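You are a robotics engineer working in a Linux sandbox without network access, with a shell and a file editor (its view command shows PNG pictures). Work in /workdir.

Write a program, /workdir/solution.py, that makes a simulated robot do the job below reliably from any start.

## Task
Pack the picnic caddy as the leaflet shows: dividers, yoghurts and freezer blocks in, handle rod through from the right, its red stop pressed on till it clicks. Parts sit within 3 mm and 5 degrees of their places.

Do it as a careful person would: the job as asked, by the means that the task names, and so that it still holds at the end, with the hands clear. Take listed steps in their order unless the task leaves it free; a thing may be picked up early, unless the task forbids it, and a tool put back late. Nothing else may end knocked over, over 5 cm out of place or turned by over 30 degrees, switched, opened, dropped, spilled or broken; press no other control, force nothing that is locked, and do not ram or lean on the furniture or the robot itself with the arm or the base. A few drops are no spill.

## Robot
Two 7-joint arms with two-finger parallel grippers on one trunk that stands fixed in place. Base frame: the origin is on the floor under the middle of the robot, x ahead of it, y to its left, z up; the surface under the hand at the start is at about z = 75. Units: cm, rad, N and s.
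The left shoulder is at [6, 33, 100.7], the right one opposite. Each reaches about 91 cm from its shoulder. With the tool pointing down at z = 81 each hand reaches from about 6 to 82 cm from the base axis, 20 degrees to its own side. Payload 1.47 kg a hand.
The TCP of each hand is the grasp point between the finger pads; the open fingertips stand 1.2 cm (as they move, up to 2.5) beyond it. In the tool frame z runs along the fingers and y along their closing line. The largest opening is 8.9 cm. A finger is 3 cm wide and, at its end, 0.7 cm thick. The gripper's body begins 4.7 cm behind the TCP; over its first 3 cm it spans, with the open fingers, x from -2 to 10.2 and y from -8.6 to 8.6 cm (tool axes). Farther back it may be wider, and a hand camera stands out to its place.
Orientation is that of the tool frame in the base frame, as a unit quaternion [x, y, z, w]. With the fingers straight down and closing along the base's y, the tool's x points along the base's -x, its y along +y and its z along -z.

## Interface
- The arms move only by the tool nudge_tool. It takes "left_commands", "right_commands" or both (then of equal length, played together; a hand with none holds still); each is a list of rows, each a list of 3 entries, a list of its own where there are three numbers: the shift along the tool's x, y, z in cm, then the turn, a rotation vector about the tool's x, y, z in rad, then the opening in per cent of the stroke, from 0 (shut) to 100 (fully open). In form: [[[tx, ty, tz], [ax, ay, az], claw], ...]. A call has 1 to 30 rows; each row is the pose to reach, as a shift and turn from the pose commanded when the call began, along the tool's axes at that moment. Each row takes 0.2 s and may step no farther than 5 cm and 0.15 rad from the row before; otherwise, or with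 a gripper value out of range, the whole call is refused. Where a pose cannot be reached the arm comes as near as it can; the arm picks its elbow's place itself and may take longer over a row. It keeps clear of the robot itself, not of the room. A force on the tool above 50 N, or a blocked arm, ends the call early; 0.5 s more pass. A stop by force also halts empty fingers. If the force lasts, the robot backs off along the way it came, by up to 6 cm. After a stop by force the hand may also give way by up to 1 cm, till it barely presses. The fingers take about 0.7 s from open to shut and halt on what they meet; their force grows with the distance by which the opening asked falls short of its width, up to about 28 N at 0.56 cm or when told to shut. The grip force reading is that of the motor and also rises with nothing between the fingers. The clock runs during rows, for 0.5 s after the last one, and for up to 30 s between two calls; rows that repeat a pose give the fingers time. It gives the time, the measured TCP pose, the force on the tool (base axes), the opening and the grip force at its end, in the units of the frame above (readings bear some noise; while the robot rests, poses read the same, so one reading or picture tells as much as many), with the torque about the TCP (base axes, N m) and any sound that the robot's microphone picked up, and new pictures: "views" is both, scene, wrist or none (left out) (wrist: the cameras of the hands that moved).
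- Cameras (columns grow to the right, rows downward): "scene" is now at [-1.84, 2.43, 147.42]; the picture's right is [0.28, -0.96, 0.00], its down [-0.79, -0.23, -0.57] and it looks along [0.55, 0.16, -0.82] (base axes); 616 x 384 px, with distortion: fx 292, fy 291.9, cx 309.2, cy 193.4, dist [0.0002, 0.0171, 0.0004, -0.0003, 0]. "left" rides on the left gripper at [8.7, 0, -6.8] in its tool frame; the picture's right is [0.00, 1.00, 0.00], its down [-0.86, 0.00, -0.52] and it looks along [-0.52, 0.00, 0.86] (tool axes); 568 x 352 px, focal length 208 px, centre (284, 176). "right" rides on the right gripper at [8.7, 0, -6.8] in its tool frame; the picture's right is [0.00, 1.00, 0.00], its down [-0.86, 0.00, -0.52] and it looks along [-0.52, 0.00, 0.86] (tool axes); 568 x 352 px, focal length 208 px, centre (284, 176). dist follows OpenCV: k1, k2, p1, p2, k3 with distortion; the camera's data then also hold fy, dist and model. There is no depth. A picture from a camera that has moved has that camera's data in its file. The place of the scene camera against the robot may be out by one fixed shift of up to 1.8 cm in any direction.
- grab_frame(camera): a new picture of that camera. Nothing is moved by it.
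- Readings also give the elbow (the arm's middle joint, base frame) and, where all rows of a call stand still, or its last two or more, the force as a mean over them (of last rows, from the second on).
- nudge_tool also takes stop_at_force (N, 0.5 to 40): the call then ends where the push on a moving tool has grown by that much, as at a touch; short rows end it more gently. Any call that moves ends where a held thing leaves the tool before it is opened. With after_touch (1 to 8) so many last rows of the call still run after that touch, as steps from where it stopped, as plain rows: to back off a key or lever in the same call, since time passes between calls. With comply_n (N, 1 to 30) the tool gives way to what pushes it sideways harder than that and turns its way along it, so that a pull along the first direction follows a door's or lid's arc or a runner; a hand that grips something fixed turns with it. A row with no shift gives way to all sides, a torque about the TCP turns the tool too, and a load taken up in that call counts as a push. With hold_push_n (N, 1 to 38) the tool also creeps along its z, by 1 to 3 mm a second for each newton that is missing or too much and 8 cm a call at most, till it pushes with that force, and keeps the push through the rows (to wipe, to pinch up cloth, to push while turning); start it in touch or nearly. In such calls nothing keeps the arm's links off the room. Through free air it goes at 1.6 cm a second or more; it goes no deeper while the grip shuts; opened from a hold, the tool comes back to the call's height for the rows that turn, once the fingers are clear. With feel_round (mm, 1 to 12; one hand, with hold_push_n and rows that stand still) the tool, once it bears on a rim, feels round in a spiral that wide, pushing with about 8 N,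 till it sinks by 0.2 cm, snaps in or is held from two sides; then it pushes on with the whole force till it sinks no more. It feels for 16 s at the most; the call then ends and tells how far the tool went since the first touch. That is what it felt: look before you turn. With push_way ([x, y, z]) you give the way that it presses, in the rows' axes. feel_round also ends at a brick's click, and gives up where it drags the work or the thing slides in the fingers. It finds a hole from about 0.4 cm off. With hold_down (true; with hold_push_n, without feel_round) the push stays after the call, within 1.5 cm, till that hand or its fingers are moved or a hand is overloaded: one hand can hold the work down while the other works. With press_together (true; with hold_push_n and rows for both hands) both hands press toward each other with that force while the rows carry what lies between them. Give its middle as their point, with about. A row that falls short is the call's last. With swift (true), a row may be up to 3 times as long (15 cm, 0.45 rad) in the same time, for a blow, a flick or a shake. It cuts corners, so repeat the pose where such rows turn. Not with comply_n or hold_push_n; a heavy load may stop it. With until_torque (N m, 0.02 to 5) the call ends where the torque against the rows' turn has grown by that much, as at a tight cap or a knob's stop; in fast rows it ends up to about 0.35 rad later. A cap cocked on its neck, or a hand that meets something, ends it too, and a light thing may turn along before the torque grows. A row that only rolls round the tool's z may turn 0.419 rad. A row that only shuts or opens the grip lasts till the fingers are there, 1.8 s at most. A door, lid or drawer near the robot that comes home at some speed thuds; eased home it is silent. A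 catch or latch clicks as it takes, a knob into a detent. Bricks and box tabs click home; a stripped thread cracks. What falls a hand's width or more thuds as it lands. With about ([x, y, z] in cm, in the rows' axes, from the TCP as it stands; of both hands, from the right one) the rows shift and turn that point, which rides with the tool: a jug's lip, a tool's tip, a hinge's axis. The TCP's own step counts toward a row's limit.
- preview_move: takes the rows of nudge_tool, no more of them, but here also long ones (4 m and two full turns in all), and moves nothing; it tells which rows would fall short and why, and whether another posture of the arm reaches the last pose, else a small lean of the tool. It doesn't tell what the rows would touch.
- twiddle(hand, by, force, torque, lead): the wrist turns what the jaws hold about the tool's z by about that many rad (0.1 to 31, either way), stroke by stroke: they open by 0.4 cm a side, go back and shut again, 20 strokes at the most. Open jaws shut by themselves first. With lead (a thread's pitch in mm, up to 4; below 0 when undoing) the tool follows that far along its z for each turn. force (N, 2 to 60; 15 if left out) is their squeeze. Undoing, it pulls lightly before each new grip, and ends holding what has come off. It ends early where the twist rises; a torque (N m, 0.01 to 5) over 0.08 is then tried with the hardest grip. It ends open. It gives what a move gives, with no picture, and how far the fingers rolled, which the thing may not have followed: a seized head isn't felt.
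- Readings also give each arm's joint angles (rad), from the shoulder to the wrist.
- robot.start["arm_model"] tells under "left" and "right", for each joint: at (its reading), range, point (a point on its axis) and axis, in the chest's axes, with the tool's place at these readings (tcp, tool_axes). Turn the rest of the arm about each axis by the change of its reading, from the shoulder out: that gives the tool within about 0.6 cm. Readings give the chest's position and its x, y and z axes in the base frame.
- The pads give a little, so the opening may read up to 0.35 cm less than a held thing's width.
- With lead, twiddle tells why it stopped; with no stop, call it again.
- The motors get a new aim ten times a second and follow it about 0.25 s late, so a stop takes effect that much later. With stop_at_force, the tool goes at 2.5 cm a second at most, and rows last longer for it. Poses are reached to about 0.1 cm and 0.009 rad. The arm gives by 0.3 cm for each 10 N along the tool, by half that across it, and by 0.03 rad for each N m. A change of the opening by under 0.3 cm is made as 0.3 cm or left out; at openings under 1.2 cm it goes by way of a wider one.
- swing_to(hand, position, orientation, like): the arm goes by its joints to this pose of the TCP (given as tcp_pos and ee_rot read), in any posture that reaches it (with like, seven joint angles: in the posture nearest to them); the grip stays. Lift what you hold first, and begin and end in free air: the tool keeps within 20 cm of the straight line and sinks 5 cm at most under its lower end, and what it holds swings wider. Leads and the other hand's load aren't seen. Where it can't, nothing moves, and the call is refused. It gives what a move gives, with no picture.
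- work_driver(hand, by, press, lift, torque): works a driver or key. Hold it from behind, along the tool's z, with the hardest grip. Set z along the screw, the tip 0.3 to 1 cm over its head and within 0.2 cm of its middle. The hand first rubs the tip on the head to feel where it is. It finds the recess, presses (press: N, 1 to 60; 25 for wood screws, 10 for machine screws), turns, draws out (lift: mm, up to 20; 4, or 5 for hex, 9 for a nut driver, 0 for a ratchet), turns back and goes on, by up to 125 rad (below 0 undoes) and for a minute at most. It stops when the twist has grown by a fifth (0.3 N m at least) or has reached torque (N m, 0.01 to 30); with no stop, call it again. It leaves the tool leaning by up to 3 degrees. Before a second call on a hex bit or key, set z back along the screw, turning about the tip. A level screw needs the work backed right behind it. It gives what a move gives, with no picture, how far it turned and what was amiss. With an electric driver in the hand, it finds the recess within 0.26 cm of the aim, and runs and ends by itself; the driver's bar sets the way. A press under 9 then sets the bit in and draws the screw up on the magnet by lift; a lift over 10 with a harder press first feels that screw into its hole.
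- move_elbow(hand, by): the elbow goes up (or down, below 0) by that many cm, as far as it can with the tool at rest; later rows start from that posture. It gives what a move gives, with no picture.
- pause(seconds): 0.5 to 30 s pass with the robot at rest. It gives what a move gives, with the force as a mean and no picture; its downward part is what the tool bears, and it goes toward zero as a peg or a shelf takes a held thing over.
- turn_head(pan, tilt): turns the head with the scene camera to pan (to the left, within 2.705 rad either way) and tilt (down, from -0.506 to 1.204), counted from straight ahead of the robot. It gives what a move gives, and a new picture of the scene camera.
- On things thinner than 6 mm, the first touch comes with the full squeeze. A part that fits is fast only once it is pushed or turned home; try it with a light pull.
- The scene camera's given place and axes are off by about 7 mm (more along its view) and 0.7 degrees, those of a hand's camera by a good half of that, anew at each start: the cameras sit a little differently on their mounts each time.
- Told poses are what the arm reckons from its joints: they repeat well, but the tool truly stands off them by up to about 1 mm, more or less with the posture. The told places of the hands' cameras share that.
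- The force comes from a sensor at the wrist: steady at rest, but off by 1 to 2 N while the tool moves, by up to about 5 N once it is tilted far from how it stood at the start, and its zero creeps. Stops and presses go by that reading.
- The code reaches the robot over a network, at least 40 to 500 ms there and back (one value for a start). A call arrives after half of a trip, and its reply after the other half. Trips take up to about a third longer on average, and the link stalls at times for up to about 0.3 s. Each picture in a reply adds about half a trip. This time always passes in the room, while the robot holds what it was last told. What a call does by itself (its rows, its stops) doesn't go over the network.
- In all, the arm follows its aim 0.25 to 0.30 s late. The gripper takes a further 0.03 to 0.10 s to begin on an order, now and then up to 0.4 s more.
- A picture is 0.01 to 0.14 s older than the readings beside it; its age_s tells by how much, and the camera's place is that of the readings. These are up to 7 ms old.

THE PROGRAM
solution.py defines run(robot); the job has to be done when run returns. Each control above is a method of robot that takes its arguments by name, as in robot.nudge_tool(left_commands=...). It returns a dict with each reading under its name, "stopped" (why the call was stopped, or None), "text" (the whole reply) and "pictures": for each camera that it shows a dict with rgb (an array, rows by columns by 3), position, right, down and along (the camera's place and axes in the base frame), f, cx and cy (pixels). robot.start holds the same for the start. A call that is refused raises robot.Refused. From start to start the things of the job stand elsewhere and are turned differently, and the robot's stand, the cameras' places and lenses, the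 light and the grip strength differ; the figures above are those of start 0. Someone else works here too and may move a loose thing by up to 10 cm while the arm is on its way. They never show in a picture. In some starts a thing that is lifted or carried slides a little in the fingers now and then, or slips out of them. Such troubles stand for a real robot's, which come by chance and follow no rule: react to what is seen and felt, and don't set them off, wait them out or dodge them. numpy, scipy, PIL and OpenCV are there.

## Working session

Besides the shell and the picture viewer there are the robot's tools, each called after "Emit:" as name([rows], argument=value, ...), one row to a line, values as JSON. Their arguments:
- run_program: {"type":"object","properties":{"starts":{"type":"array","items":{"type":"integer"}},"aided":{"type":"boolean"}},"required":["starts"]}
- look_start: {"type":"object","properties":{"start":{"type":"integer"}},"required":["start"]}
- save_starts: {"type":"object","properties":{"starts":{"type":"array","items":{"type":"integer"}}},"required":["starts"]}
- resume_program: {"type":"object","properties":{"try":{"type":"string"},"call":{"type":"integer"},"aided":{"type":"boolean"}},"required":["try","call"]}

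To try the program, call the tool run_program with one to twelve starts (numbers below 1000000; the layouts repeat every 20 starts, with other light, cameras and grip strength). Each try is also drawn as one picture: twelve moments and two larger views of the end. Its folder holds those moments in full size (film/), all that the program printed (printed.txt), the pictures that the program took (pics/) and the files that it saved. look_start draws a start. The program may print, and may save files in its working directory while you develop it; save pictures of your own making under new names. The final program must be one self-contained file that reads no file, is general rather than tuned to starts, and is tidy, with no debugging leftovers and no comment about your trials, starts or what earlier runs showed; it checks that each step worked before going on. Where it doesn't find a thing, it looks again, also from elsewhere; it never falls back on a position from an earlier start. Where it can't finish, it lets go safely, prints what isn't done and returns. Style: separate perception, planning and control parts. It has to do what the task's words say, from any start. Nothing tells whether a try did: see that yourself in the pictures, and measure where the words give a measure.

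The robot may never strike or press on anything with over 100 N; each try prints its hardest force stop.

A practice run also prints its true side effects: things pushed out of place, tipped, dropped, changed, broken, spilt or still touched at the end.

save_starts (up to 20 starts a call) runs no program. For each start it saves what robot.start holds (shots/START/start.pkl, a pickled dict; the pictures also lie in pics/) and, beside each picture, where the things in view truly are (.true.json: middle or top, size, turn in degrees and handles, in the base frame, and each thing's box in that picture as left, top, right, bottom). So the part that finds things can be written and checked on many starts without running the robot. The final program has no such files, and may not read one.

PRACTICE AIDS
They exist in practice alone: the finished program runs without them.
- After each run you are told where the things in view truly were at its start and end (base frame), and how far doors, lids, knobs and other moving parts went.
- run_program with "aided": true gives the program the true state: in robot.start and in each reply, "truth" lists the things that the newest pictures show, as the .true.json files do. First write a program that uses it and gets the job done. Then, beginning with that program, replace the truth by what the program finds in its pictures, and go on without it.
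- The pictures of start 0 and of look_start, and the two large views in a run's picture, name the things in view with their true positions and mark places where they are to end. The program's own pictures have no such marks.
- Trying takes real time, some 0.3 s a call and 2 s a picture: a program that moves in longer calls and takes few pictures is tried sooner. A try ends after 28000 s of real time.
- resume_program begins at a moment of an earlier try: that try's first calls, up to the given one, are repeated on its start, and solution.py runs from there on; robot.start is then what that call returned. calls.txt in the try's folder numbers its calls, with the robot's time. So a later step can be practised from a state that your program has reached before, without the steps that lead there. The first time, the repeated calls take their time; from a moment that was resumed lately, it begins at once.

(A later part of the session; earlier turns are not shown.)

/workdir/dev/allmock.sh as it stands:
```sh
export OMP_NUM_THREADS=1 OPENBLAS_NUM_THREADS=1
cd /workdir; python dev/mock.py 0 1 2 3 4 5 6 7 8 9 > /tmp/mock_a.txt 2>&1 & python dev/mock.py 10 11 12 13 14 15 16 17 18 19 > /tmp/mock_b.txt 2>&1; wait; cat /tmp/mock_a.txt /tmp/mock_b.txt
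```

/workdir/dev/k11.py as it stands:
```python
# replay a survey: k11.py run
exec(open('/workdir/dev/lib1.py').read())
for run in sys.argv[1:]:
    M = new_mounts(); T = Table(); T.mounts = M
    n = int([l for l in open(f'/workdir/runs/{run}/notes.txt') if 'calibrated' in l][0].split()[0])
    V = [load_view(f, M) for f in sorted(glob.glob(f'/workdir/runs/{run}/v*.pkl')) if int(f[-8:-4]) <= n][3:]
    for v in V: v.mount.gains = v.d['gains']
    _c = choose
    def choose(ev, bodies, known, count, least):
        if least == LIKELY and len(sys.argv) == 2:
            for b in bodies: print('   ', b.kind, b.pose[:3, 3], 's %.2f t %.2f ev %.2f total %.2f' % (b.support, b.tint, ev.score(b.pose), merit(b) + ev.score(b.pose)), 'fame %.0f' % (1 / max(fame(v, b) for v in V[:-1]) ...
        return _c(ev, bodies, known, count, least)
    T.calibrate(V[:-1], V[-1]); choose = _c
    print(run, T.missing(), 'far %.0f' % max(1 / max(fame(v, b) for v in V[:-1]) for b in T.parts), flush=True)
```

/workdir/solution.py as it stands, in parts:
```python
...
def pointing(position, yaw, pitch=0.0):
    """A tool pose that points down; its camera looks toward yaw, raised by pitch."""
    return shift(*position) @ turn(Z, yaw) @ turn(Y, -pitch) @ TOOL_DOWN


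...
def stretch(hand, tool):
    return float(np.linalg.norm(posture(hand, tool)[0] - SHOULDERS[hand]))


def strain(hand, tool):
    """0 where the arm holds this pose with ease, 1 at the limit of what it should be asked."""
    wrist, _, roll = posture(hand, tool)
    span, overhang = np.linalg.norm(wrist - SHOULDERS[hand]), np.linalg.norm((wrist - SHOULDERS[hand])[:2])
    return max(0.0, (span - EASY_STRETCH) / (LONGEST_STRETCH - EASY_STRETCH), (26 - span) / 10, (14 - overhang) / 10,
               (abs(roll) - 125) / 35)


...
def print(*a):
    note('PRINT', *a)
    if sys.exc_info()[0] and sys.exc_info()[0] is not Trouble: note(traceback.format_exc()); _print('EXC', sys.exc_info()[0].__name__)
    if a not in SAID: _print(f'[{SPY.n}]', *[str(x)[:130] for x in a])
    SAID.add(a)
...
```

```bash
cd /workdir && cat src/d_find.py src/d_table.py
```

```text
# ======================================================================================
# Perception: finding things by their colour and shape
# ======================================================================================

YAW_STEPS = {'tray': 3, 'caddy': 5, 'short divider': 6, 'long divider': 3, 'rod': 2.5}
ON_A_TRAY = ('freezer block', 'grape yoghurt', 'orange yoghurt', 'short divider')
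UPSIDE_DOWN = turn(X, 180)
RESTING = spreads(0.6, 0.6, 0.04, 0.2, 0.2, 4)
PROPPED = spreads(0.6, 0.6, 0.6, 4, 4, 4)
LIKELY, PLAIN = 1.25, 1.9


def pixel_grid(view):
    return np.stack(np.meshgrid(*map(np.arange, view.size)), -1)


def balance_white(view):
    """Take the camera's colour cast from the bright, nearly grey pixels at the table's level."""
    spots = view.on_level(pixel_grid(view)[::3, ::3], TABLE_TOP)
    colours = view.rgb[::3, ::3][(np.abs(spots[..., :2] - [42, 15]) < [20, 50]).all(-1)].astype('f4')
    colours = colours[(colours.max(1) < 250) & (colours.min(1) > 0.8 * colours.max(1))]
    if len(colours) > 100:
        colours = colours[colours.sum(1) >= np.median(colours.sum(1))]
        view.mount.gains = np.median(colours.mean(1, keepdims=True) / colours, axis=0)


def free_range(view, kind, known):
    """For each pixel, how far it sees before a known body; 0 on the arms, and on bodies with the kind's colour."""
    ranges, eye = np.full(view.rgb.shape[:2], 500, 'f4'), view.camera[:3, 3]
    things = [(*arm, True) for arm in view.arms]
    things += [(body.shape, body.at(view.tools), body.kind == kind) for body in known if body.kind != 'tray']
    for solids, frame, masked in things:
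        own = np.full_like(ranges, 500)
        pieces = [apply(frame, corners) for corners in solids.corners]
        for reach, points in sorted(((np.linalg.norm(p - eye, axis=1).max(), p) for p in pieces), key=lambda p: -p[0]):
            if (apply(inverse(view.camera), points)[:, 2] > 0.5).all():
                cv2.fillConvexPoly(own, cv2.convexHull(view.project(points)[0].round().astype(np.int32)), reach)
        covered = own < 500
        if masked or view.likeness(kind)[covered].sum() > 0.12 * covered.sum():
            own[covered] = 0
        ranges = np.minimum(ranges, own)
    for cover in ON_A_TRAY if kind == 'tray' else ():
        ranges[view.likeness(cover) > 0.5] = 0
    return cv2.erode(ranges, np.ones((3, 3)))


class Evidence:
    """How much the views speak for a kind of thing at points in space; 0.2 where they don't see."""

    def __init__(self, kind, views, known):
        self.kind = kind
        self.layers = [(view, np.dstack([view.likeness(kind), free_range(view, kind, known)])) for view in views]

    def __call__(self, points):
        like, seen = 0.005, 0.025
        for view, image in self.layers:
            pixels, inside = view.project(points)
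            colour, free = np.moveaxis(sample(image, pixels, cv2.INTER_NEAREST), -1, 0)
            distance = np.linalg.norm(points - view.camera[:3, 3], axis=-1)
            weight = inside * (distance < free) * (30 / distance) ** 2
            like, seen = like + weight * colour, seen + weight
        return like / seen

    def score(self, frame):
        points, weights = probes(SHAPES[self.kind], frame)
        return float(self(points[None])[0] @ weights)


def attitudes(kind, fallen):
    """The ways, up to a half turn, in which a kind of thing stands or lies."""
    if kind == 'rod' or fallen:
        tipped = turn(X if 'divider' in kind else Y, 90)
        return [turn(Z, yaw) @ tipped for yaw in np.arange(0, 180, YAW_STEPS.get(kind, 12))]
    if kind == 'freezer block':
        return [turn(Z, yaw) for yaw in range(0, 90, 10)]
    return [turn(Z, yaw) for yaw in np.arange(0, 180, YAW_STEPS.get(kind, 180))]


@lru_cache(None)
def filling(shape, count):
    """Points inside a shape. They crowd toward its ends, which alone tell where it lies along its length."""
    points = shape.low + (shape.high - shape.low) * np.random.default_rng(0).beta(0.6, 0.6, (8000, 3))
    return points[shape.depth(points) < 0][:count]


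def probes(shape, frame, cell=0.4):
    """Points inside a shape at a pose, and points just beside it, with the weights that make a score of their colour."""
    inside = filling(shape, round(400 * cell ** 1.5 + 50))
    beside, random = inside.copy(), np.random.default_rng(0)
    axes = np.argsort(np.abs(frame[2, :3]))
    for index, point in enumerate(beside):
        axis, side = axes[index % 2], index % 4 // 2 * 2 - 1
        point[axis] = side * (shape.high[axis] + random.uniform(1, 3.5) * cell)
    return apply(frame, np.vstack([inside, beside])), np.repeat([1, -0.7], len(inside)) / len(inside)


def at_rest(shape, attitude):
    """The pose in which a shape that is turned so rests on the level 0."""
    return moved(attitude, -apply(attitude, np.vstack(shape.corners))[:, 2].min() * Z)


def candidates(evidence, area, count, fallen=False, floor=TABLE_TOP):
    """The likeliest poses, with their scores, at rest on a floor within an area that is given by its corners."""
    kind = evidence.kind
    shape, cell = SHAPES[kind], 0.8 if kind in ('tray', 'caddy') else 0.4
    rim = int(np.linalg.norm(np.maximum(-shape.low, shape.high)[:2 if kind == 'tray' else 3]) / cell) + 8
    xs, ys = (np.arange(low - rim * cell, high + rim * cell, cell) for low, high in zip(*area))
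    grid = np.stack(np.meshgrid(xs, ys, [floor], indexing='ij'), -1)[:, :, 0]

    @lru_cache(None)
    def level(height):
        return evidence(grid + (TRAY_FLOOR + height * cell) * Z)

    def score_map(frame):
        points, weights = probes(shape, frame, cell)
        return sum(weight * level(k)[rim + i:len(xs) - rim + i, rim + j:len(ys) - rim + j]
                   for (i, j, k), weight in zip(np.round(points / cell).astype(int), weights))

    frames = [at_rest(shape, attitude) for attitude in attitudes(kind, fallen)]
    scores = np.array([score_map(frame) for frame in frames])
    best = scores.max(0)
    peaks = np.argwhere((best >= cv2.dilate(best, np.ones((7, 7)))) & (best > max(0.15, 0.4 * best.max())))
    peaks = sorted(peaks, key=lambda peak: -best[tuple(peak)])[:count]
    return [(float(best[i, j]), moved(frames[scores[:, i, j].argmax()], grid[rim + i, rim + j])) for i, j in peaks]


def leaning(evidence, frame):
    """The score and the pose, near a given one and at any slant, that has a shape most in its colour."""
    random, points = np.random.default_rng(0), filling(SHAPES[evidence.kind], 120) @ frame[:3, :3].T
    mean, spread = np.zeros(6), np.diag(spreads(1.2, 1.2, 1.5, 20, 20, 12) ** 2)
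    for _ in range(20):
        draws = random.multivariate_normal(mean, spread, 200)
        placed = points @ Rotation.from_rotvec(-draws[:, 3:]).as_matrix() + (frame[:3, 3] + draws[:, :3])[:, None]
        scores = (evidence(placed) * (placed[..., 2] > TABLE_TOP)).mean(1) - 0.03 * (draws[:, 3:] ** 2).sum(1)
        best = draws[np.argsort(-scores)[:30]]
        mean, spread = best.mean(0), 0.6 * np.cov(best.T) + 0.4 * spread
    return float(scores.max()), pose(frame[:3, 3] + mean[:3], rotation(mean[3:]) @ frame[:3, :3])


def floor_under(frame, known):
    """The height of the tray or the table under a pose."""
    on_tray = any((np.abs(apply(inverse(body.pose), frame[:3, 3])) < body.shape.high)[:2].all()
                  for body in known if body.kind == 'tray')
    return TABLE_TOP + TRAY_FLOOR * on_tray


def overlap(body, others):
    """Whether a body takes up room that one of the others has."""
    points = apply(body.at(), filling(body.shape, 150))
    return any(np.mean(other.shape.depth(apply(inverse(other.at()), points)) < 0) > 0.06
               for other in others if other.kind != 'tray' and not holder(other))


def variants(kind, frame):
    """Poses that the colour alone hardly tells from a given one."""
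    frames = [frame]
    if kind == 'freezer block':
        frames += [frame @ turn(Z, 30), frame @ turn(Z, -30)]
    if kind == 'rod':
        frames += [moved(frame, ROD_CRADLE * Z)]
    if kind in ('rod', 'stop') or frame[2, 2] < 0.7:
        frames += [frame @ UPSIDE_DOWN for frame in frames]
    return frames


def best_fit(kind, frame, views, known, spread):
    """The body that fits the views best, of those at about a pose."""
    bodies = [Body(kind, variant) for variant in variants(kind, frame)]
    near = sorted(views, key=lambda view: -fame(view, bodies[0]))[:4]
    for body in bodies:
        fit(near, {body: spread}, known, reaches=(8, 5, 3, 2))
        if 0.4 < body.support < AMPLE_SUPPORT and ('divider' in kind or not stands(body.origin)):
            try_around(near, body, body.origin if spread is PROPPED else body.pose, known, spread, 0.0)
        if not stands(body.pose):
            fit(near, {body: PROPPED}, known)
            lowest = min(apply(body.pose, body.shape.skeleton), key=lambda point: point[2])
            sunk = floor_under(pose(lowest), known) - lowest[2]
            if sunk > 0.2:
                body.pose = moved(body.pose, sunk * Z)
                fit(near, {body: RESTING}, known)
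    return max(bodies, key=merit)


def choose(evidence, bodies, known, count, least):
    """The best of some fitted bodies that are clear of each other, and are seen at least so clearly."""
    totals = [merit(body) + evidence.score(body.pose) for body in bodies]
    found = []
    for index in np.argsort(totals)[::-1]:
        if totals[index] > least and len(found) < count and not overlap(bodies[index], known + found):
            found.append(bodies[index])
    return found


def grounded(frame, known):
    """A pose that was found at the table's level, raised onto the tray if it lies over one."""
    return moved(frame, (floor_under(frame, known) - TABLE_TOP) * Z)


def find(kind, views, area, known, count, floors, credible):
    """Up to count further credible bodies of a kind that rest in the usual way within an area.

    Unless those are plain to see, bodies that lie or lean anyhow on the floors compete with them;
    floors pairs areas with their heights.
    """
    def fitted(frames, spread):
        return [body for body in (best_fit(kind, frame, views, known, spread) for frame in frames) if credible(body)]

    evidence = Evidence(kind, views, known)
    bodies = fitted([grounded(frame, known) for _, frame in candidates(evidence, area, count + 3)], RESTING)
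    if len(choose(evidence, bodies, known, count, PLAIN)) < count:
        seeds = [seed for (area, floor), fallen in product(floors, (False, True))
                 for seed in candidates(evidence, area, count + 1, fallen, floor)]
        frames = [grounded(frame, known) for frame in best_of(seeds, count + 3)]
        bodies += fitted(frames[:count + 1] + best_of([leaning(evidence, frame) for frame in frames], count + 1), PROPPED)
    return choose(evidence, bodies, known, count, LIKELY)


def best_of(scored, count):
    return [frame for _, frame in sorted(scored, key=lambda pair: -pair[0])[:count]]


def fame(view, body):
    """How large and how whole a view would show a body."""
    frame = body.at(view.tools)
    inside = view.project(apply(frame, body.shape.skeleton))[1]
    return inside.mean() / np.linalg.norm(frame[:3, 3] - view.camera[:3, 3])


def near_by(views, body):
    """Whether any of the views is near enough to judge a part."""
    return max(fame(view, body) for view in views) > 1 / 48


def stands(frame):
    return abs(frame[2, 2]) > 0.97


# ======================================================================================
# Perception: the state of the table
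# ======================================================================================

REACHABLE = ((22, -70), (72, 70))
TABLE_FRONT = 13
HELD = spreads(0.15, 0.1, 0.15, 0.6, 1.5, 0.6)
SEATED = spreads(0.04, 0.04, 0.02, 0.2, 0.2, 0.3)


def label_score(views, frame, bodies):
    """How much the front wall of a caddy at this pose looks like the label; 0.2 where it isn't seen."""
    points = apply(frame, box(np.linspace(-3.5, 3.5, 8), (-CADDY_HALF_WIDTH - 0.1,), np.linspace(2.3, 3.8, 4)))
    total, weight = 0.2 * 0.05, 0.05
    for view in views:
        pixels, inside = view.project(points)
        toward = view.camera[:3, 3] - points
        area = np.maximum(0, unit(toward) @ -frame[:3, 1] - 0.15) * 30 ** 2 / (toward ** 2).sum(1)
        area *= inside & ~hidden(view, points, bodies)
        total += np.mean(area * sample(view.likeness('label'), pixels[None])[0])
        weight += np.mean(area)
    return total / weight


def aim_roughly(view, bodies):
    """Turn a camera on its mount till known bodies fall on their colours."""
    slides = np.stack(np.meshgrid(*[np.arange(-24, 25)] * 2), -1).reshape(-1, 1, 2)
    pixels = {body: view.project(apply(body.at(), filling(body.shape, 100)))[0] for body in bodies}
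    scores = sum(sample(view.likeness(body.kind), pixels[body] + slides).mean(1) for body in bodies)
    across, down = slides[scores.argmax(), 0] / view.focal
    view.mount.error = view.mount.error @ pose(matrix=rotation((down, -across, 0)))


def misfit(kind, frame, place):
    """How far a pose is off a part's place, in units of the 3 mm and 5 degrees that are allowed."""
    offset = inverse(place) @ frame
    angle = angle_between(offset[:3, 2], Z)
    if 'divider' in kind or kind == 'freezer block':
        angle = np.hypot(angle, wrap(yaw_of(offset), 180 if 'divider' in kind else 90))
    return float(max(np.linalg.norm(offset[:3, 3]) / 0.3, angle / 5))


def slide(body, before):
    """How far either end of a body lies from where it was with another pose."""
    ends = [body.shape.low * Z, body.shape.high * Z]
    return float(np.abs(apply(before, ends) - apply(body.pose, ends)).max())


def in_grooves(kind, frame):
    """The place of a divider that stands so near to it that it has to be in those grooves; else None."""
    return next((place for other, place in DIVIDERS
                 if other == kind and misfit(kind, frame, place) < 3 and abs(frame[2, 3] - place[2, 3]) < 0.3), None)


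def play(body):
    """How far a body may be from where it is thought to be."""
    if body.carrier in HANDS:
        return HELD
    return SEATED if body.carrier and in_grooves(body.kind, body.pose) is not None else RESTING


class Table:
    """What the pictures have shown of the two trays, the caddy and the parts."""

    def __init__(self):
        self.mounts = {hand: Mount(spreads(0.4, 0.4, 0.5, 0.6, 0.6, 0.6)) for hand in HANDS}
        self.mounts['scene'] = Mount(spreads(1.2, 1.2, 1.2, 0.8, 0.8, 0.8))
        self.trays, self.caddy, self.parts = [], None, []
        self.known, self.clues, self.failed_grips = False, [], []

    @property
    def bodies(self):
        return [*self.trays, *filter(None, [self.caddy]), *self.parts]

    @property
    def frame(self):
        """On the table midway between the trays, with x toward the right one and y to the back."""
        left, right = (tray.pose[:3, 3] for tray in self.trays)
        return flat(*(left + right)[:2] / 2, TABLE_TOP, np.degrees(np.arctan2(*(right - left)[1::-1])))

    @property
    def half_gap(self):
        return gap(*(tray.pose for tray in self.trays))[0] / 2 - SHAPES['tray'].high[0]

    def area(self, beyond, front, back):
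        """Corners of the area that reaches so far beyond the trays' inner edges, and around their middles."""
        half = self.half_gap + beyond
        corners = apply(self.frame, box((-half, half), (-front, back), (0,)))[:, :2]
        return corners.min(0), corners.max(0)

    def obstacles(self, *apart_from):
        """The resting bodies, and the room kept for the leaflet and whatever else stands at the back."""
        fixtures = [Body('backdrop', self.frame), Body('clips', self.trays[0].pose)]
        return [body for body in self.bodies if body not in apart_from and not holder(body)] + fixtures

    def of_kind(self, kind):
        return [part for part in self.parts if part.kind == kind]

    def missing(self):
        return [kind for kind, count in COUNTS.items() if len(self.of_kind(kind)) < count]

    def packed(self):
        return [part for part in self.parts if part.carrier is self.caddy]

    def held_by(self, hand):
        return next((body for body in self.bodies if body.carrier == hand), None)

    def seated(self, kind, place, limit):
        """The part of a kind that sits at a place in the caddy, within a limit of misfit."""
        return next((part for part in self.of_kind(kind)
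                     if part.carrier is self.caddy and misfit(kind, part.pose, place) < limit), None)

    def spare(self, kind):
        """The parts of a kind that are neither held nor in one of their places."""
        placed = [self.seated(kind, place, 1 if 'divider' in kind else 4) for other, place in PLACES if other == kind]
        return [part for part in self.of_kind(kind) if part not in placed and not holder(part)]

    def rest(self, part, frame):
        """Note that a body rests at a pose in the base frame; in the caddy it moves with that."""
        if part is self.caddy:
            part.pose, part.carrier = flat(*frame[:2, 3], TABLE_TOP, yaw_of(frame)), None
            return
        local = inverse(self.caddy.pose) @ frame
        reach = CADDY_HALF_LENGTH + ROD_END * (local[2, 3] > 12)
        inside = (np.abs(local[:2, 3]) < [reach, CADDY_HALF_WIDTH]).all()
        place = in_grooves(part.kind, local)
        part.pose, part.carrier = (local if place is None else place, self.caddy) if inside else (frame, None)

    def forget(self, part, tools):
        self.parts.remove(part)
        self.clues.append(part.at(tools)[:3, 3])

    def sketch(self, views):
        """Roughly place the trays, and the caddy between them."""
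        frames = [frame for _, frame in candidates(Evidence('tray', views, []), REACHABLE, 6)]
        frames = frames[:1] + [frame for frame in frames if gap(frame, frames[0])[0] > 40][:1]
        if len(frames) < 2:
            raise Trouble('the two trays were not found')
        self.trays = [Body('tray', pose(frame[:3, 3], frame @ turn(Z, 180 * (frame[1, 0] > 0))))
                      for frame in sorted(frames, key=lambda frame: -frame[1, 3])]
        self.caddy = Body('caddy', self.spot_caddy(views))

    def spot_caddy(self, views):
        others = [part for part in self.parts if part.carrier is not self.caddy]
        found = candidates(Evidence('caddy', views, others), self.area(0, 8, 17), 1)
        if not found:
            raise Trouble('the caddy was not found')
        return found[0][1]

    def calibrate(self, views, scene):
        """From views all round: find everything, and with it how each camera sits on its mount."""
        mounts = [self.mounts[hand] for hand in HANDS]
        self.parts = []
        self.sketch(views + [scene])
        fit(views, {body: RESTING for body in self.bodies}, [], mounts, (12, 8, 6, 4, 3, 2))
        for _ in range(2):
            self.add_missing(views)
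            fit(views, {body: RESTING if stands(body.pose) else PROPPED for body in [self.caddy, *self.parts]},
                self.trays, mounts, (4, 3, 2, 1.5))
        if self.caddy.support < LEAST_SUPPORT:
            raise Trouble('the caddy was not seen clearly')
        aim_roughly(scene, self.bodies)
        fit([scene], {body: SEATED for body in self.bodies}, [], [scene.mount], (5, 4, 3, 2, 2))
        self.read_label(views + [scene])
        self.known = True

    def read_label(self, views):
        """Tell the empty caddy's front from its back."""
        self.caddy.pose = max((self.caddy.pose, self.caddy.pose @ turn(Z, 180)),
                              key=lambda frame: label_score(views, frame, self.bodies))

    def add_missing(self, views, fallen=False):
        """Find parts that are missing: those that rest in the usual way, and if asked those that have fallen."""
        corners = apply(self.caddy.pose, self.caddy.shape.skeleton)[:, :2]
        floors = [(self.area(37, TABLE_FRONT, 19), TABLE_TOP)]
        floors += [((corners.min(0), corners.max(0)), TABLE_TOP + level) for level in (5.1, 10.1)]
        for kind in self.missing():
            count = COUNTS[kind] - len(self.of_kind(kind))
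            for part in find(kind, views, self.area(37, TABLE_FRONT, 17), self.bodies, count, floors * fallen,
                             lambda body: near_by(views, body) and self.bears(body)):
                self.parts.append(part)
                self.rest(part, self.squared(part))

    def bears(self, body):
        """Whether a body would be on the table or on something else, rather than in the air."""
        points = apply(body.pose, body.shape.skeleton)
        gaps = [other.shape.depth(apply(inverse(other.at()), points)).min() for other in self.obstacles()]
        over_the_table = (inverse(self.frame) @ body.pose)[1, 3] > -TABLE_FRONT
        return over_the_table and min(points[:, 2].min() - TABLE_TOP, *gaps) < 0.9

    def squared(self, part):
        """A part's pose with a set spin: for a standing yoghurt or block nearest to the trays', for the rod x down."""
        if part.kind == 'rod':
            return spun(part.pose, -Z)
        if part.kind not in dict(ITEMS) or not stands(part.pose):
            return part.pose
        off = yaw_of(part.pose) - yaw_of(self.trays[1].pose)
        return part.pose @ turn(Z, wrap(off, 90) - off if part.kind == 'freezer block' else -off)

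    def confirm(self, views, *bodies):
        """Follow bodies that are about where they were thought to be; gives those that aren't."""
        free = {body: play(body) for body in bodies}
        if self.caddy in bodies:
            free = {**dict.fromkeys(self.packed(), SEATED), **free}
        before = {body: body.pose for body in free}
        fit(views, free, self.bodies, reaches=(4, 3, 2, 1.5))
        for body in bodies:
            boxed_in = body.carrier is self.caddy and body.kind != 'rod'
            if body.shown and body.support < AMPLE_SUPPORT and not boxed_in:
                others = [other for other in self.bodies if other is not body]
                try_around(views, body, before[body], others, play(body), 0.1)
        astray = [body for body in bodies if body.support < LEAST_SUPPORT]
        for body in set(bodies) - set(astray):
            body.doubts = 0
        for body in free:
            if body in astray or free[body] is SEATED:
                body.pose = before[body]
        return astray

    def track(self, views, *bodies):
        astray = self.confirm(views, *bodies)
        for body in astray:
            body.doubts += 1
        if astray:
            raise Trouble(f'the {astray[0].kind} is not where it was')

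    def review(self, views, from_above=False):
        """Check all that the views show: follow the caddy wherever it went, forget parts that are gone.

        Items in their compartments are judged only from above, unless they are in doubt.
        """
        if self.confirm(views, self.caddy) and self.caddy.shown:
            frame = self.spot_caddy(views)
            self.caddy.pose = min((frame, frame @ turn(Z, 180)), key=lambda option: gap(option, self.caddy.pose)[1])
            self.confirm(views, self.caddy)
        for part in [part for part in self.parts if part.doubts and not part.carrier]:
            self.forget(part, None)
        settled = [] if from_above else [self.seated(kind, place, 4) for kind, place in ITEMS]
        resting = [part for part in self.parts if not holder(part) and near_by(views, part)
                   and (part.doubts or play(part) is RESTING and part not in settled)]
        for part in self.confirm(views, *resting):
            if part.shown:
                self.forget(part, None)
```

```bash
cd /workdir && export OMP_NUM_THREADS=1 OPENBLAS_NUM_THREADS=1 && rm -f notes.txt && python - <<'E'
from solution import pointing, stretch, strain
t=pointing((49.5,-21.5,92),90,12); print(stretch('left',t), strain('left',t))
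E
(python dev/k11.py 028_start122 027_start100 027_start103 027_start105 027_start106 027_start111 027_start114 > /tmp/a.txt 2>&1 & python dev/k11.py 027_start116 027_start118 028_start121 028_start124 028_start127 028_start129 028_start134 > /tmp/b.txt 2>&1; wait); cat /tmp/a.txt /tmp/b.txt
```

```text
68.40082306340527 1.9624194459255235
028_start122 [] far 36
027_start100 [] far 36
027_start103 [] far 37
027_start105 [] far 37
027_start106 [] far 36
027_start111 [] far 35
027_start114 [] far 37
027_start116 [] far 39
027_start118 [] far 37
028_start121 [] far 37
028_start124 [] far 38
028_start127 [] far 38
028_start129 [] far 36
028_start134 [] far 38
```

```bash
cd /workdir && cat src/e_ways.py
```

```text
# ======================================================================================
# Planning: grips
# ======================================================================================

Way = namedtuple('Way', 'hand part grip opening')
TOO_HARD = 10.0
LEAST_OPENING = 1.25
SLANTS = (-12, 12, -24, 24)


def spins(kind):
    """The turns about its upright that leave a part the same."""
    return range(0, 360, 180 if 'divider' in kind else 90 if kind == 'freezer block' else 10)


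def all_round(kind, options):
    return [(cost, turn(Z, yaw) @ grip) for cost, grip in options for yaw in spins(kind)]


def top_grips(kind, pitches):
    """Tool poses in the frame of a divider, yoghurt or block that take it by its top, as it goes in.

    Each has a cost, which is higher where it is shallow, off the middle or slanted.
    """
    if 'divider' in kind:
        heights = (0, -0.7), (0.6, 0.5)
        offsets = [(0, 0), (1, -2.2), (1, 2.2)] if 'short' in kind else [(0, -2.84), (0, 2.84)]
    elif kind == 'freezer block':
        heights, offsets = ((0, 1.0), (0.6, 2.0), (0.9, 2.7)), [(0, 0)]
    else:
        heights, offsets = ((0, 1.8), (0.4, 2.6), (0.9, 3.5)), [(0, 0), (0.2, -0.6), (0.2, 0.6)]
    back = shift(z=1 - fingertip(WIDTHS[kind]))
    grips = [(shallow + aside + abs(pitch) / 30, pointing((offset, 0, height + 1), 0, pitch) @ back)
             for pitch, (shallow, height), (aside, offset) in product(pitches, heights, offsets)]
    if kind == 'freezer block' and 0 in pitches:
        grips.append((3.0, pointing((0, 0, CAP_FOOT + 0.2 + fingertip(CAP_WIDTH)), 0)))
    return grips


def side_grips(kind):
    """Grips, with their costs, on a divider, yoghurt or block that leave its top free for the other hand."""
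    if 'divider' in kind:
        stations = ((0, 3.9), (0.4, 2.0)) if 'short' in kind else ((0, 2.84), (0.4, 8.5))
        depths = (0, 1.2), (0.3, 0.6), (0.6, 0.15)
        frames = [(shallow + aside + abs(tilt) / 25,
                   shift(side * x) @ turn(X, 90 + tilt) @ shift(z=-depth - DIVIDER_HEIGHT / 2 * np.sin(np.radians(abs(tilt)))))
                  for (aside, x), side, tilt, (shallow, depth) in product(stations, (-1, 1), range(-36, 37, 12), depths)]
        frames += [(1, shift(side * (SHAPES[kind].high[0] - inset), 0, 1.2) @ turn(Y, side * 50) @ shift(z=-0.8))
                   for side, inset in product((-1, 1), (0.6, 1.5))]
    else:
        frames = [(shallow + abs(z + 0.8) / 3 + abs(pitch - 90) / 100, shift(z=z) @ turn(Y, pitch) @ shift(z=-depth))
                  for z, pitch, (shallow, depth) in product((-0.8, -2.2, 1.0), (90, 115, 140), ((0, 1.5), (0.5, 0.7)))]
    frames = [(cost + 1, frame @ TOOL_DOWN @ turn(Z, roll)) for cost, frame in frames for roll in (0, 180)]
    return [(cost, frame @ shift(z=-fingertip(width(kind, frame)))) for cost, frame in frames]


def any_grips(kind):
    return dict.fromkeys(HANDS, all_round(kind, top_grips(kind, (0, -24, 24)) + side_grips(kind)))


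def rod_grip(hand, along, depth=1.2, pitch=0):
    return turn(Y, -90) @ pointing((along, 0, 0), 180 * (hand == 'right'), pitch) @ shift(z=depth - fingertip(WIDTHS['rod']))


def rod_grips(hand, stations):
    """Grips on the rod at stations along it, the first of them the best; the wrist may lean to its own side."""
    return [(0.3 * index + cost, rod_grip(hand, along, depth, pitch)) for index, along in enumerate(stations)
            for cost, depth, pitch in ((0, 1.2, 0), (0.8, 0.55, 0), (0.5, 0.8, 16))]


def stop_grips():
    """Grips that leave the stop's open end free: slanted for one that stands, square for one that lies."""
    square = pointing((fingertip(WIDTHS['stop']) - 0.85, 0, 0.9), 0, -90)
    return all_round('stop', [(0, pointing((0.74, 0, 2.4), 0, -45)), (1, square)])


def width(kind, grip):
    """How wide a part is between the pads; a divider may be taken across its edges, and a block by its cap."""
    if 'divider' in kind and abs(grip[2, 1]) > 0.5:
        return np.abs(grip[1:3, 1]) @ (DIVIDER_THICKNESS, DIVIDER_HEIGHT)
    by_the_cap = kind == 'freezer block' and apply(grip, fingertip(CAP_WIDTH) * Z)[2] > CAP_FOOT
    return CAP_WIDTH if by_the_cap else WIDTHS[kind]


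def release_opening(kind, grip):
    return max(LEAST_OPENING, width(kind, grip) + 0.45)


def overreach(way, tools, out):
    """How far the fingers of a grip lie beyond the part's near side, seen from a direction."""
    pads = apply(way.grip, np.vstack(gripper_corners(way.opening)[:2]))
    points = way.part.shape.skeleton
    points = points[np.abs(apply(inverse(way.grip), points)[:, 0]) < 4]
    out = out @ way.part.at(tools)[:3, :3]
    return float((points @ out).max() - (pads @ out).min())


def effort(hand, tool, rise):
    """The cost of reaching a pose and the one that far above it; the other arm's side costs extra."""
    most = max(strain(hand, tool), strain(hand, moved(tool, rise * Z)))
    return most + TOO_HARD * (most > 1) + max(0.0, -SIDES[hand] * tool[1, 3] - 10) / 40


def tightness(room):
    return 2 * max(0.0, 0.6 - room) + 4 * (room < 0) + 6 * (room < -0.3) + 2 * TOO_HARD * (room < -0.6)


def approach(table, part, grip):
    """The cost of the room round a grip, and the opening to come down with.

    Nothing else may get between the fingers, and a grip that has failed costs more.
    """
    tool, shut, options = part.at() @ grip, width(part.kind, grip), []
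    for cost, margin in ((0, 1.7), (0.3, 1.0), (0.6, 0.6)):
        opening = max(LEAST_OPENING, shut + margin)
        options.append((cost + tightness(room_for(tool, opening, table.obstacles(part))), opening))
        if options[-1][0] < cost + 0.3:
            break
    cost, opening = min(options)
    others = [other for other in table.obstacles(part) if other in table.parts and other.carrier is None]
    trapped = others and clearance(gripper_shape(round(shut, 1)), tool, others) < -0.1
    tried = sum(gap(tool, failed)[0] < 1.2 and np.abs((tool * failed)[:3, :3].sum(0)).min() > 0.97
                for failed in table.failed_grips)
    return cost + 2 * TOO_HARD * bool(trapped) + 1.5 * tried, opening


def delivery_effort(table, hand, end):
    """The cost of reaching a pose at the caddy; it is best seen with the camera over the caddy's middle."""
    outward = (end - table.caddy.pose)[:3, 3] * [1, 1, 0]
    by_a_gable = abs(outward @ table.caddy.pose[:3, 0]) > 7
    return effort(hand, end, 17 if by_a_gable else 12) + 0.1 * (1 + unit(outward) @ end[:3, 0])


def plan_pick(table, parts, targets, pitches=(0,)):
    """The cost of the best way to take one of the parts to one of the target poses, and that way."""
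    kind, options = parts[0].kind, []
    for hand in HANDS:
        for cost, grip in all_round(kind, top_grips(kind, pitches)):
            picks = sorted((effort(hand, part.at() @ grip, 10), index) for index, part in enumerate(parts))
            options += [(cost + delivery_effort(table, hand, target @ grip), picks, hand, grip, target) for target in targets]
    least, best = np.inf, None
    for cost, picks, hand, grip, target in sorted(options, key=lambda option: option[0] + option[1][0][0]):
        if cost + picks[0][0] >= least:
            break
        cost += tightness(room_for(target @ grip, release_opening(kind, grip), table.obstacles(*parts)))
        for pick, index in picks:
            if cost + pick < least:
                more, opening = approach(table, parts[index], grip)
                if cost + pick + more < least:
                    least, best = cost + pick + more, Way(hand, parts[index], grip, opening)
    if least > 1.6 and pitches == (0,):
        return min((least, best), plan_pick(table, parts, targets, SLANTS), key=lambda option: option[0])
    return least, best


def cheapest(options, surcharge):
    """The least total of some (cost, option) pairs, and that option; the costly surcharge is worked out only as needed."""
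    least, best = np.inf, None
    for cost, option in sorted(options, key=lambda pair: pair[0])[:150]:
        if cost >= least:
            break
        total = cost + surcharge(option)
        if total < least:
            least, best = total, option
    return least, best


def plan_lift(table, parts, choices):
    """The cost of the best way to take up one of the parts however it lies, and that way.

    choices maps each hand to the grips that it may use.
    """
    options = []
    for part, hand in product(parts, choices):
        for cost, grip in choices[hand]:
            tool = part.at() @ grip
            if tool[2, 2] < -0.6:
                slant = abs(tool[2, 0]) * (part.kind != 'stop') + 3 * abs(tool[2, 1])
                options.append((cost + slant + effort(hand, tool, 12), (hand, part, grip)))
    cost, best = cheapest(options, lambda option: approach(table, *option[1:])[0])
    return cost, best and Way(*best, approach(table, *best[1:])[1])


def plan_fetch(table, parts, place):
    """The cost of the best way to take up one of the parts for a place in the caddy, and that way.

    Parts that have strayed into the caddy go first, and fallen ones last, when there is more room round them.
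    """
    def rank(part):
        return part.carrier is None, part.at()[2, 2] < 0.97, floor_under(part.at(), table.trays)

    kind, plans = parts[0].kind, []
    for level in sorted(set(map(rank, parts))):
        group = [part for part in parts if rank(part) == level]
        if not level[1]:
            targets = [table.caddy.pose @ place @ turn(Z, yaw) for yaw in ((0, 180) if 'divider' in kind else (0,))]
            plans.append(plan_pick(table, group, targets))
        if level[1] or 'divider' in kind and plans[-1][0] > 5:
            plans.append(plan_lift(table, group, any_grips(kind)))
        if plans[-1][0] < 5:
            break
    return min(plans, key=lambda plan: plan[0])


def plan_delivery(table, hand, part, place, grip):
    """The cost of putting a part in its place with a grip, and that place, turned to suit the hand.

    A yoghurt or block is turned only if need be.
    """
    opening, obstacles = release_opening(part.kind, grip), table.obstacles(part)
    places = [(0.7 * (yaw > 0 and 'divider' not in part.kind), place @ turn(Z, yaw)) for yaw in spins(part.kind)]
    return cheapest([(cost + delivery_effort(table, hand, table.caddy.pose @ place @ grip), place) for cost, place in places],
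                    lambda place: tightness(room_for(table.caddy.pose @ place @ grip, opening, obstacles)))


def meeting_point(table):
    """Where the hands pass things to each other: over the caddy, or nearer the robot's middle."""
    y = table.caddy.pose[1, 3]
    return apply(table.caddy.pose, (2 + y - np.clip(y, -15, 15), -4, 20))


def plan_handover(table, part, place):
    """For a part that is held by its side: the cost, the pose to hold it out in, and the other hand's grip on its top.

    The hands lean apart equally, each to its own side.
    """
    giver, taker, held = part.carrier, OTHER[part.carrier], inverse(part.pose)
    giving, taking = round(width(part.kind, held) + 1.9, 1), round(WIDTHS[part.kind] + 1.9, 1)

    def meeting(grip):
        up, side = unit(-grip[:3, 2] - held[:3, 2]), SIDES[giver] * unit(grip[:3, 2] - held[:3, 2])
        frames = {swing: shift(*meeting_point(table)) @ turn(Z, swing) @ pose(matrix=np.array([np.cross(side, up), side, up]))
                  for swing in (0, -25, 25, -50, 50)}
        return min(((abs(swing) / 100 + effort(giver, frame @ held, 4) + effort(taker, frame @ grip, 4), frame)
                    for swing, frame in frames.items()), key=lambda option: option[0])

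    def surcharge(grip):
        room = min(separation(gripper_shape(taking), gripper_shape(giving), part.pose @ grip @ shift(z=-back), 1.5)
                   for back in (0, 2, 4))
        cost, frame = meeting(grip)
        arms = gap_between(limbs(giver, frame @ held, giving), limbs(taker, frame @ grip @ shift(z=-6.5), taking))
        return cost + tightness(room - 0.4) + tightness(arms - 1)

    options = [(cost + plan_delivery(table, taker, part, place, grip)[0], grip)
               for cost, grip in top_grips(part.kind, (0, *SLANTS))]
    cost, grip = cheapest(all_round(part.kind, options), surcharge)
    return cost, meeting(grip)[1], grip


def plan_setting_aside(table, part):
    """The cost and the pose of the best free spot for a held part, as it stood or lay, that both hands reach.

    A spot on the right tray, or far from the table's edge, is better.
    """
    hand, held, span = part.carrier, inverse(part.pose), table.half_gap - 4
    spots = [(0.3 - y / 8, table.frame @ shift(x, y)) for y in (-8, -5, -2, 2) for x in np.linspace(-span, span, 7)]
    spots += [(0, table.trays[1].pose @ shift(x, y, TRAY_FLOOR)) for x in (-11.4, -7.6, -3.8) for y in (-4.6, 0, 4.6)]
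    attitude = at_rest(part.shape, turn(Z, -yaw_of(part.origin)) @ pose(matrix=part.origin))
    options = []
    for (cost, spot), yaw in product(spots, range(0, 360, 90)):
        frame = spot @ turn(Z, yaw) @ attitude
        onward = pointing(frame[:3, 3] + 4 * Z, bearing(OTHER[hand], frame[:3, 3]) + 180)
        cost += 0.5 * (yaw > 0) + effort(hand, frame @ held, 10) + effort(OTHER[hand], onward, 10) * stands(part.origin)
        options.append((cost, frame))
    obstacles = table.obstacles()
    others = obstacles[2:] if stands(part.origin) else obstacles
    return cheapest(options, lambda frame: tightness(clearance(part.shape, frame, others, 3.0) - 2.0)
                    + tightness(room_for(frame @ held, release_opening(part.kind, held), obstacles) + 0.5))


def probing(kind):
    """Slight changes of a divider's aim, the least first: along it, and across it at either end."""
    offsets = sorted(product((0, -0.07, 0.07), repeat=3), key=lambda o: 1.2 * abs(o[0]) + max(map(abs, o[1:])) + abs(o[1] - o[2]) / 2)
    return [flat(along, (a + b) / 2, 0, np.degrees((b - a) / (2 * SHAPES[kind].high[0]))) for along, a, b in offsets]


def square_place(table):
    """Where the caddy is best worked on: label to the robot, clear of the trays, and near where it is."""
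    here = (inverse(table.frame) @ table.caddy.pose)[:2, 3]
    slack = max(0.0, table.half_gap - CADDY_HALF_LENGTH - 2.5)
    way = np.array([np.clip(here[0], -slack, slack), here[1] - 3.5 * (here[1] > 7)]) - here
    return table.frame @ shift(*(here + way * min(1, 4.3 / max(np.linalg.norm(way), 1e-6))))


def stands_square(table):
    here = inverse(table.frame) @ table.caddy.pose
    return abs(yaw_of(here)) < 6 and here[1, 3] < 11.5 and abs(here[0, 3]) < table.half_gap - CADDY_HALF_LENGTH


def plan_turn(table, goal, lift):
    """The best way to carry the caddy by a wall to a pose, and its poses on the way."""
    caddy, obstacles = table.caddy, table.obstacles(table.caddy, *table.trays)
    here, there = (inverse(table.frame) @ frame for frame in (caddy.pose, goal))
    least = wrap(yaw_of(there) - yaw_of(here))
    options = []
    for sweep in (least, least - np.sign(least) * 360):
        pivot = np.array([0, min(there[1, 3], 6.0)]) if abs(sweep) > 25 else there[:2, 3]
        stations = np.vstack([np.linspace([*here[:2, 3], 0], [*pivot, 0], 5),
                              np.linspace([*pivot, 0], [*pivot, sweep], 2 + int(abs(sweep) / 5)),
                              np.linspace([*pivot, sweep], [*there[:2, 3], sweep], 5)])
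        poses = [table.frame @ flat(x, y, lift, yaw_of(here) + yaw) for x, y, yaw in stations]
        cost = abs(sweep) / 360 + tightness(min(clearance(caddy.shape, frame, obstacles) for frame in poses[::2]))
        for hand in HANDS:
            for wall in (FRONT, BACK):
                for yaw in (0, 180):
                    grip = pointing((0, wall * (CADDY_HALF_WIDTH - WIDTHS['caddy'] / 2), WALL_TOP - 0.3), yaw)
                    reach = max(effort(hand, frame @ grip, 12) for frame in poses[::2])
                    options.append((cost + reach + 3 * bool(table.held_by(hand)), Way(hand, caddy, grip, 3.0), poses))
    return min(options, key=lambda option: option[0])
```

```bash
cd /workdir && timeout 570 bash dev/allmock.sh 2>&1 | cut -c1-220 | tail -50
```

```text
0 calls 303 [] gap 1.73  block, -strain -1.35 he kit, room -0.05 top on, hands 1.50 ivider, 29 cL*6 sL sL sL lL fL fR gL gL gR oL oL oR rL rR*2 rL*6 sL
1 calls 288 [] gap 0.93  block, -strain -1.54 he kit, room -0.05 top on, hands 1.50 ivider, 28 sL sL sL lL fL fR gL gL gL oL oL oR rL rR*4 rL*8 sL
2 calls 284 [] gap 0.97 oghurt, -strain -1.05 oghurt, room -0.05 top on, hands 0.73 oghurt, 63 sL sL sL lL fR/24 fR gL gR/12 gR/12 oL oL/12 oR rL rR*3 rL*7 sL
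3 calls 298 [] gap 2.12  block, -strain -1.25 he kit, room -0.05 top on, hands 1.50 ivider, 30 cL*9 sL sL sL lL fL fR gL gL gR oL oL oR rL rR*1 rL*5 sL
4 calls 301 [] gap 0.79 ivider, -strain -0.92 oghurt, room -0.05 top on, hands 0.31 ivider, 47 cL*5 sL sL sL lL fL/12 fR/12 gL gL gL/24 oL oL oL rL rR*1 rL*5 sL
5 calls 288 [] gap 1.23 he rod, -strain -1.12 he kit, room -0.05 top on, hands 0.61 he rod, 43 sL sL sL lL fR fR gL gR gR oL oR oR rL rR*6 rL*10 sL
6 calls 296 [] gap 2.80 he rod, -strain -1.50 he kit, room -0.05 top on, hands 1.50 ivider, 29 cL*13 sL sL sL lL fR fR gR gR gR oR oR oR rL rR*5 rL*9 sL
7 calls 290 [] gap 1.23 he rod, -strain -0.90  block, room -0.05 top on, hands 0.61 he rod, 55 sL sL sL lL fR/24 fR gL gL/12 gL/24 oL oL oR rL rR*6 rL*10 sL
8 calls 296 [] gap 2.71 he rod, -strain -0.88 he kit, room -0.05 top on, hands 1.50 ivider, 31 cL*6 sL sL sL lL fR fR gL gR gR oL oR oR rL rR*2 rL*6 sL
9 calls 285 [] gap 1.49  block, -strain -1.20 he kit, room -0.05 top on, hands 1.50 ivider, 30 sL sL sL lL fL fR gL gL gL oL oL oL rL rR*6 rL*10 sL
10 calls 297 [] gap 1.75 he rod, -strain -1.52 he kit, room -0.05 top on, hands 1.05 he rod, 28 cL*6 sL sL sL lL fR fR gR gR gR oR oR oR rL rR*2 rL*6 sL
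11 calls 294 [] gap 1.86  block, -strain -1.28 he kit, room -0.05 top on, hands 1.50 ivider, 27 cL*9 sL sL sL lL fL fL gL gL gL oL oL oL rL rR*1 rL*5 sL
12 calls 296 [] gap 0.55 oghurt, -strain -1.08 he kit, room -0.05 top on, hands 0.61 he rod, 28 cL*12 sL sL sL lL fR fR gL gR gR oL oR oR rL rR*4 rL*8 sL
13 calls 289 [] gap 1.71 ivider, -strain -0.78 he kit, room -0.05 top on, hands 1.50 ivider, 29 sL sL sL lL fR fR gL gR gR oL oR oR rL rR*5 rL*9 sL
14 calls 278 [] gap 0.79 ivider, -strain -1.12 he kit, room -0.05 top on, hands 0.31 ivider, 47 sL sL sL lL fR fR gL gR gR oL oL oL rR rL*7 sL
15 calls 288 [] gap 1.23 he rod, -strain -1.26 he kit, room -0.05 top on, hands 0.61 he rod, 56 sL sL sL lL fR/24 fR gL gR/12 gR/12 oL oL oR rL rR*1 rL*5 sL
16 calls 294 [] gap 2.27 he rod, -strain -1.01 he kit, room -0.05 top on, hands 1.50 ivider, 50 cL*8 sL sL sL lL fR fR gL gR gR oL oL oL rL rR*1 rL*5 sL
17 calls 302 [] gap 0.97 oghurt, -strain -1.10 he kit, room -0.05 top on, hands 0.61 he rod, 32 cL*10 sL sL sL lL fR fR gL gR gR oL oR oR rL rR*2 rL*6 sL
18 calls 305 [] gap 1.70 ivider, -strain -1.26 he kit, room -0.05 top on, hands 1.50 ivider, 32 cL*7 sL sL sL lL fL/12 fR gL gL gR oL oL oR rL rR*-0 rL*4 sL
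19 calls 301 [] gap 1.23 he rod, -strain -1.11 he kit, room -0.05 top on, hands 0.61 he rod, 30 cL*7 sL sL sL lL fR fR gL gR gR oL oR oR rL rR*3 rL*7 sL
```

```bash
cd /workdir && ls && ls old && tail -3 solution.py && awk 'length>120{c++} END{print c" lines >120"}' src/*.py && awk '{ if (length>m) m=length } END{print "max",m}' src/*.py && python -m pyflakes --version 2>&1 | head -1; python -m pycodestyle --version 2>&1 | head -1
```

```text
dev
m0.png
m1.png
m2.png
old
pics
runs
shots
solution.py
src
start0
summ.py
g_job_draft.py
hooks_v1.py
src_012
src_020
src_021
src_021pre
src_022
src_023
src_028
src_v1
    try: _run(SPY)
    except Exception: note(traceback.format_exc()); _print('CRASH', traceback.format_exc()[-200:])
    _print('calls', SPY.n, 'clock', round(SPY.clock))
14 lines >120
max 134
python3.13: No module named pyflakes
python3.13: No module named pycodestyle
```

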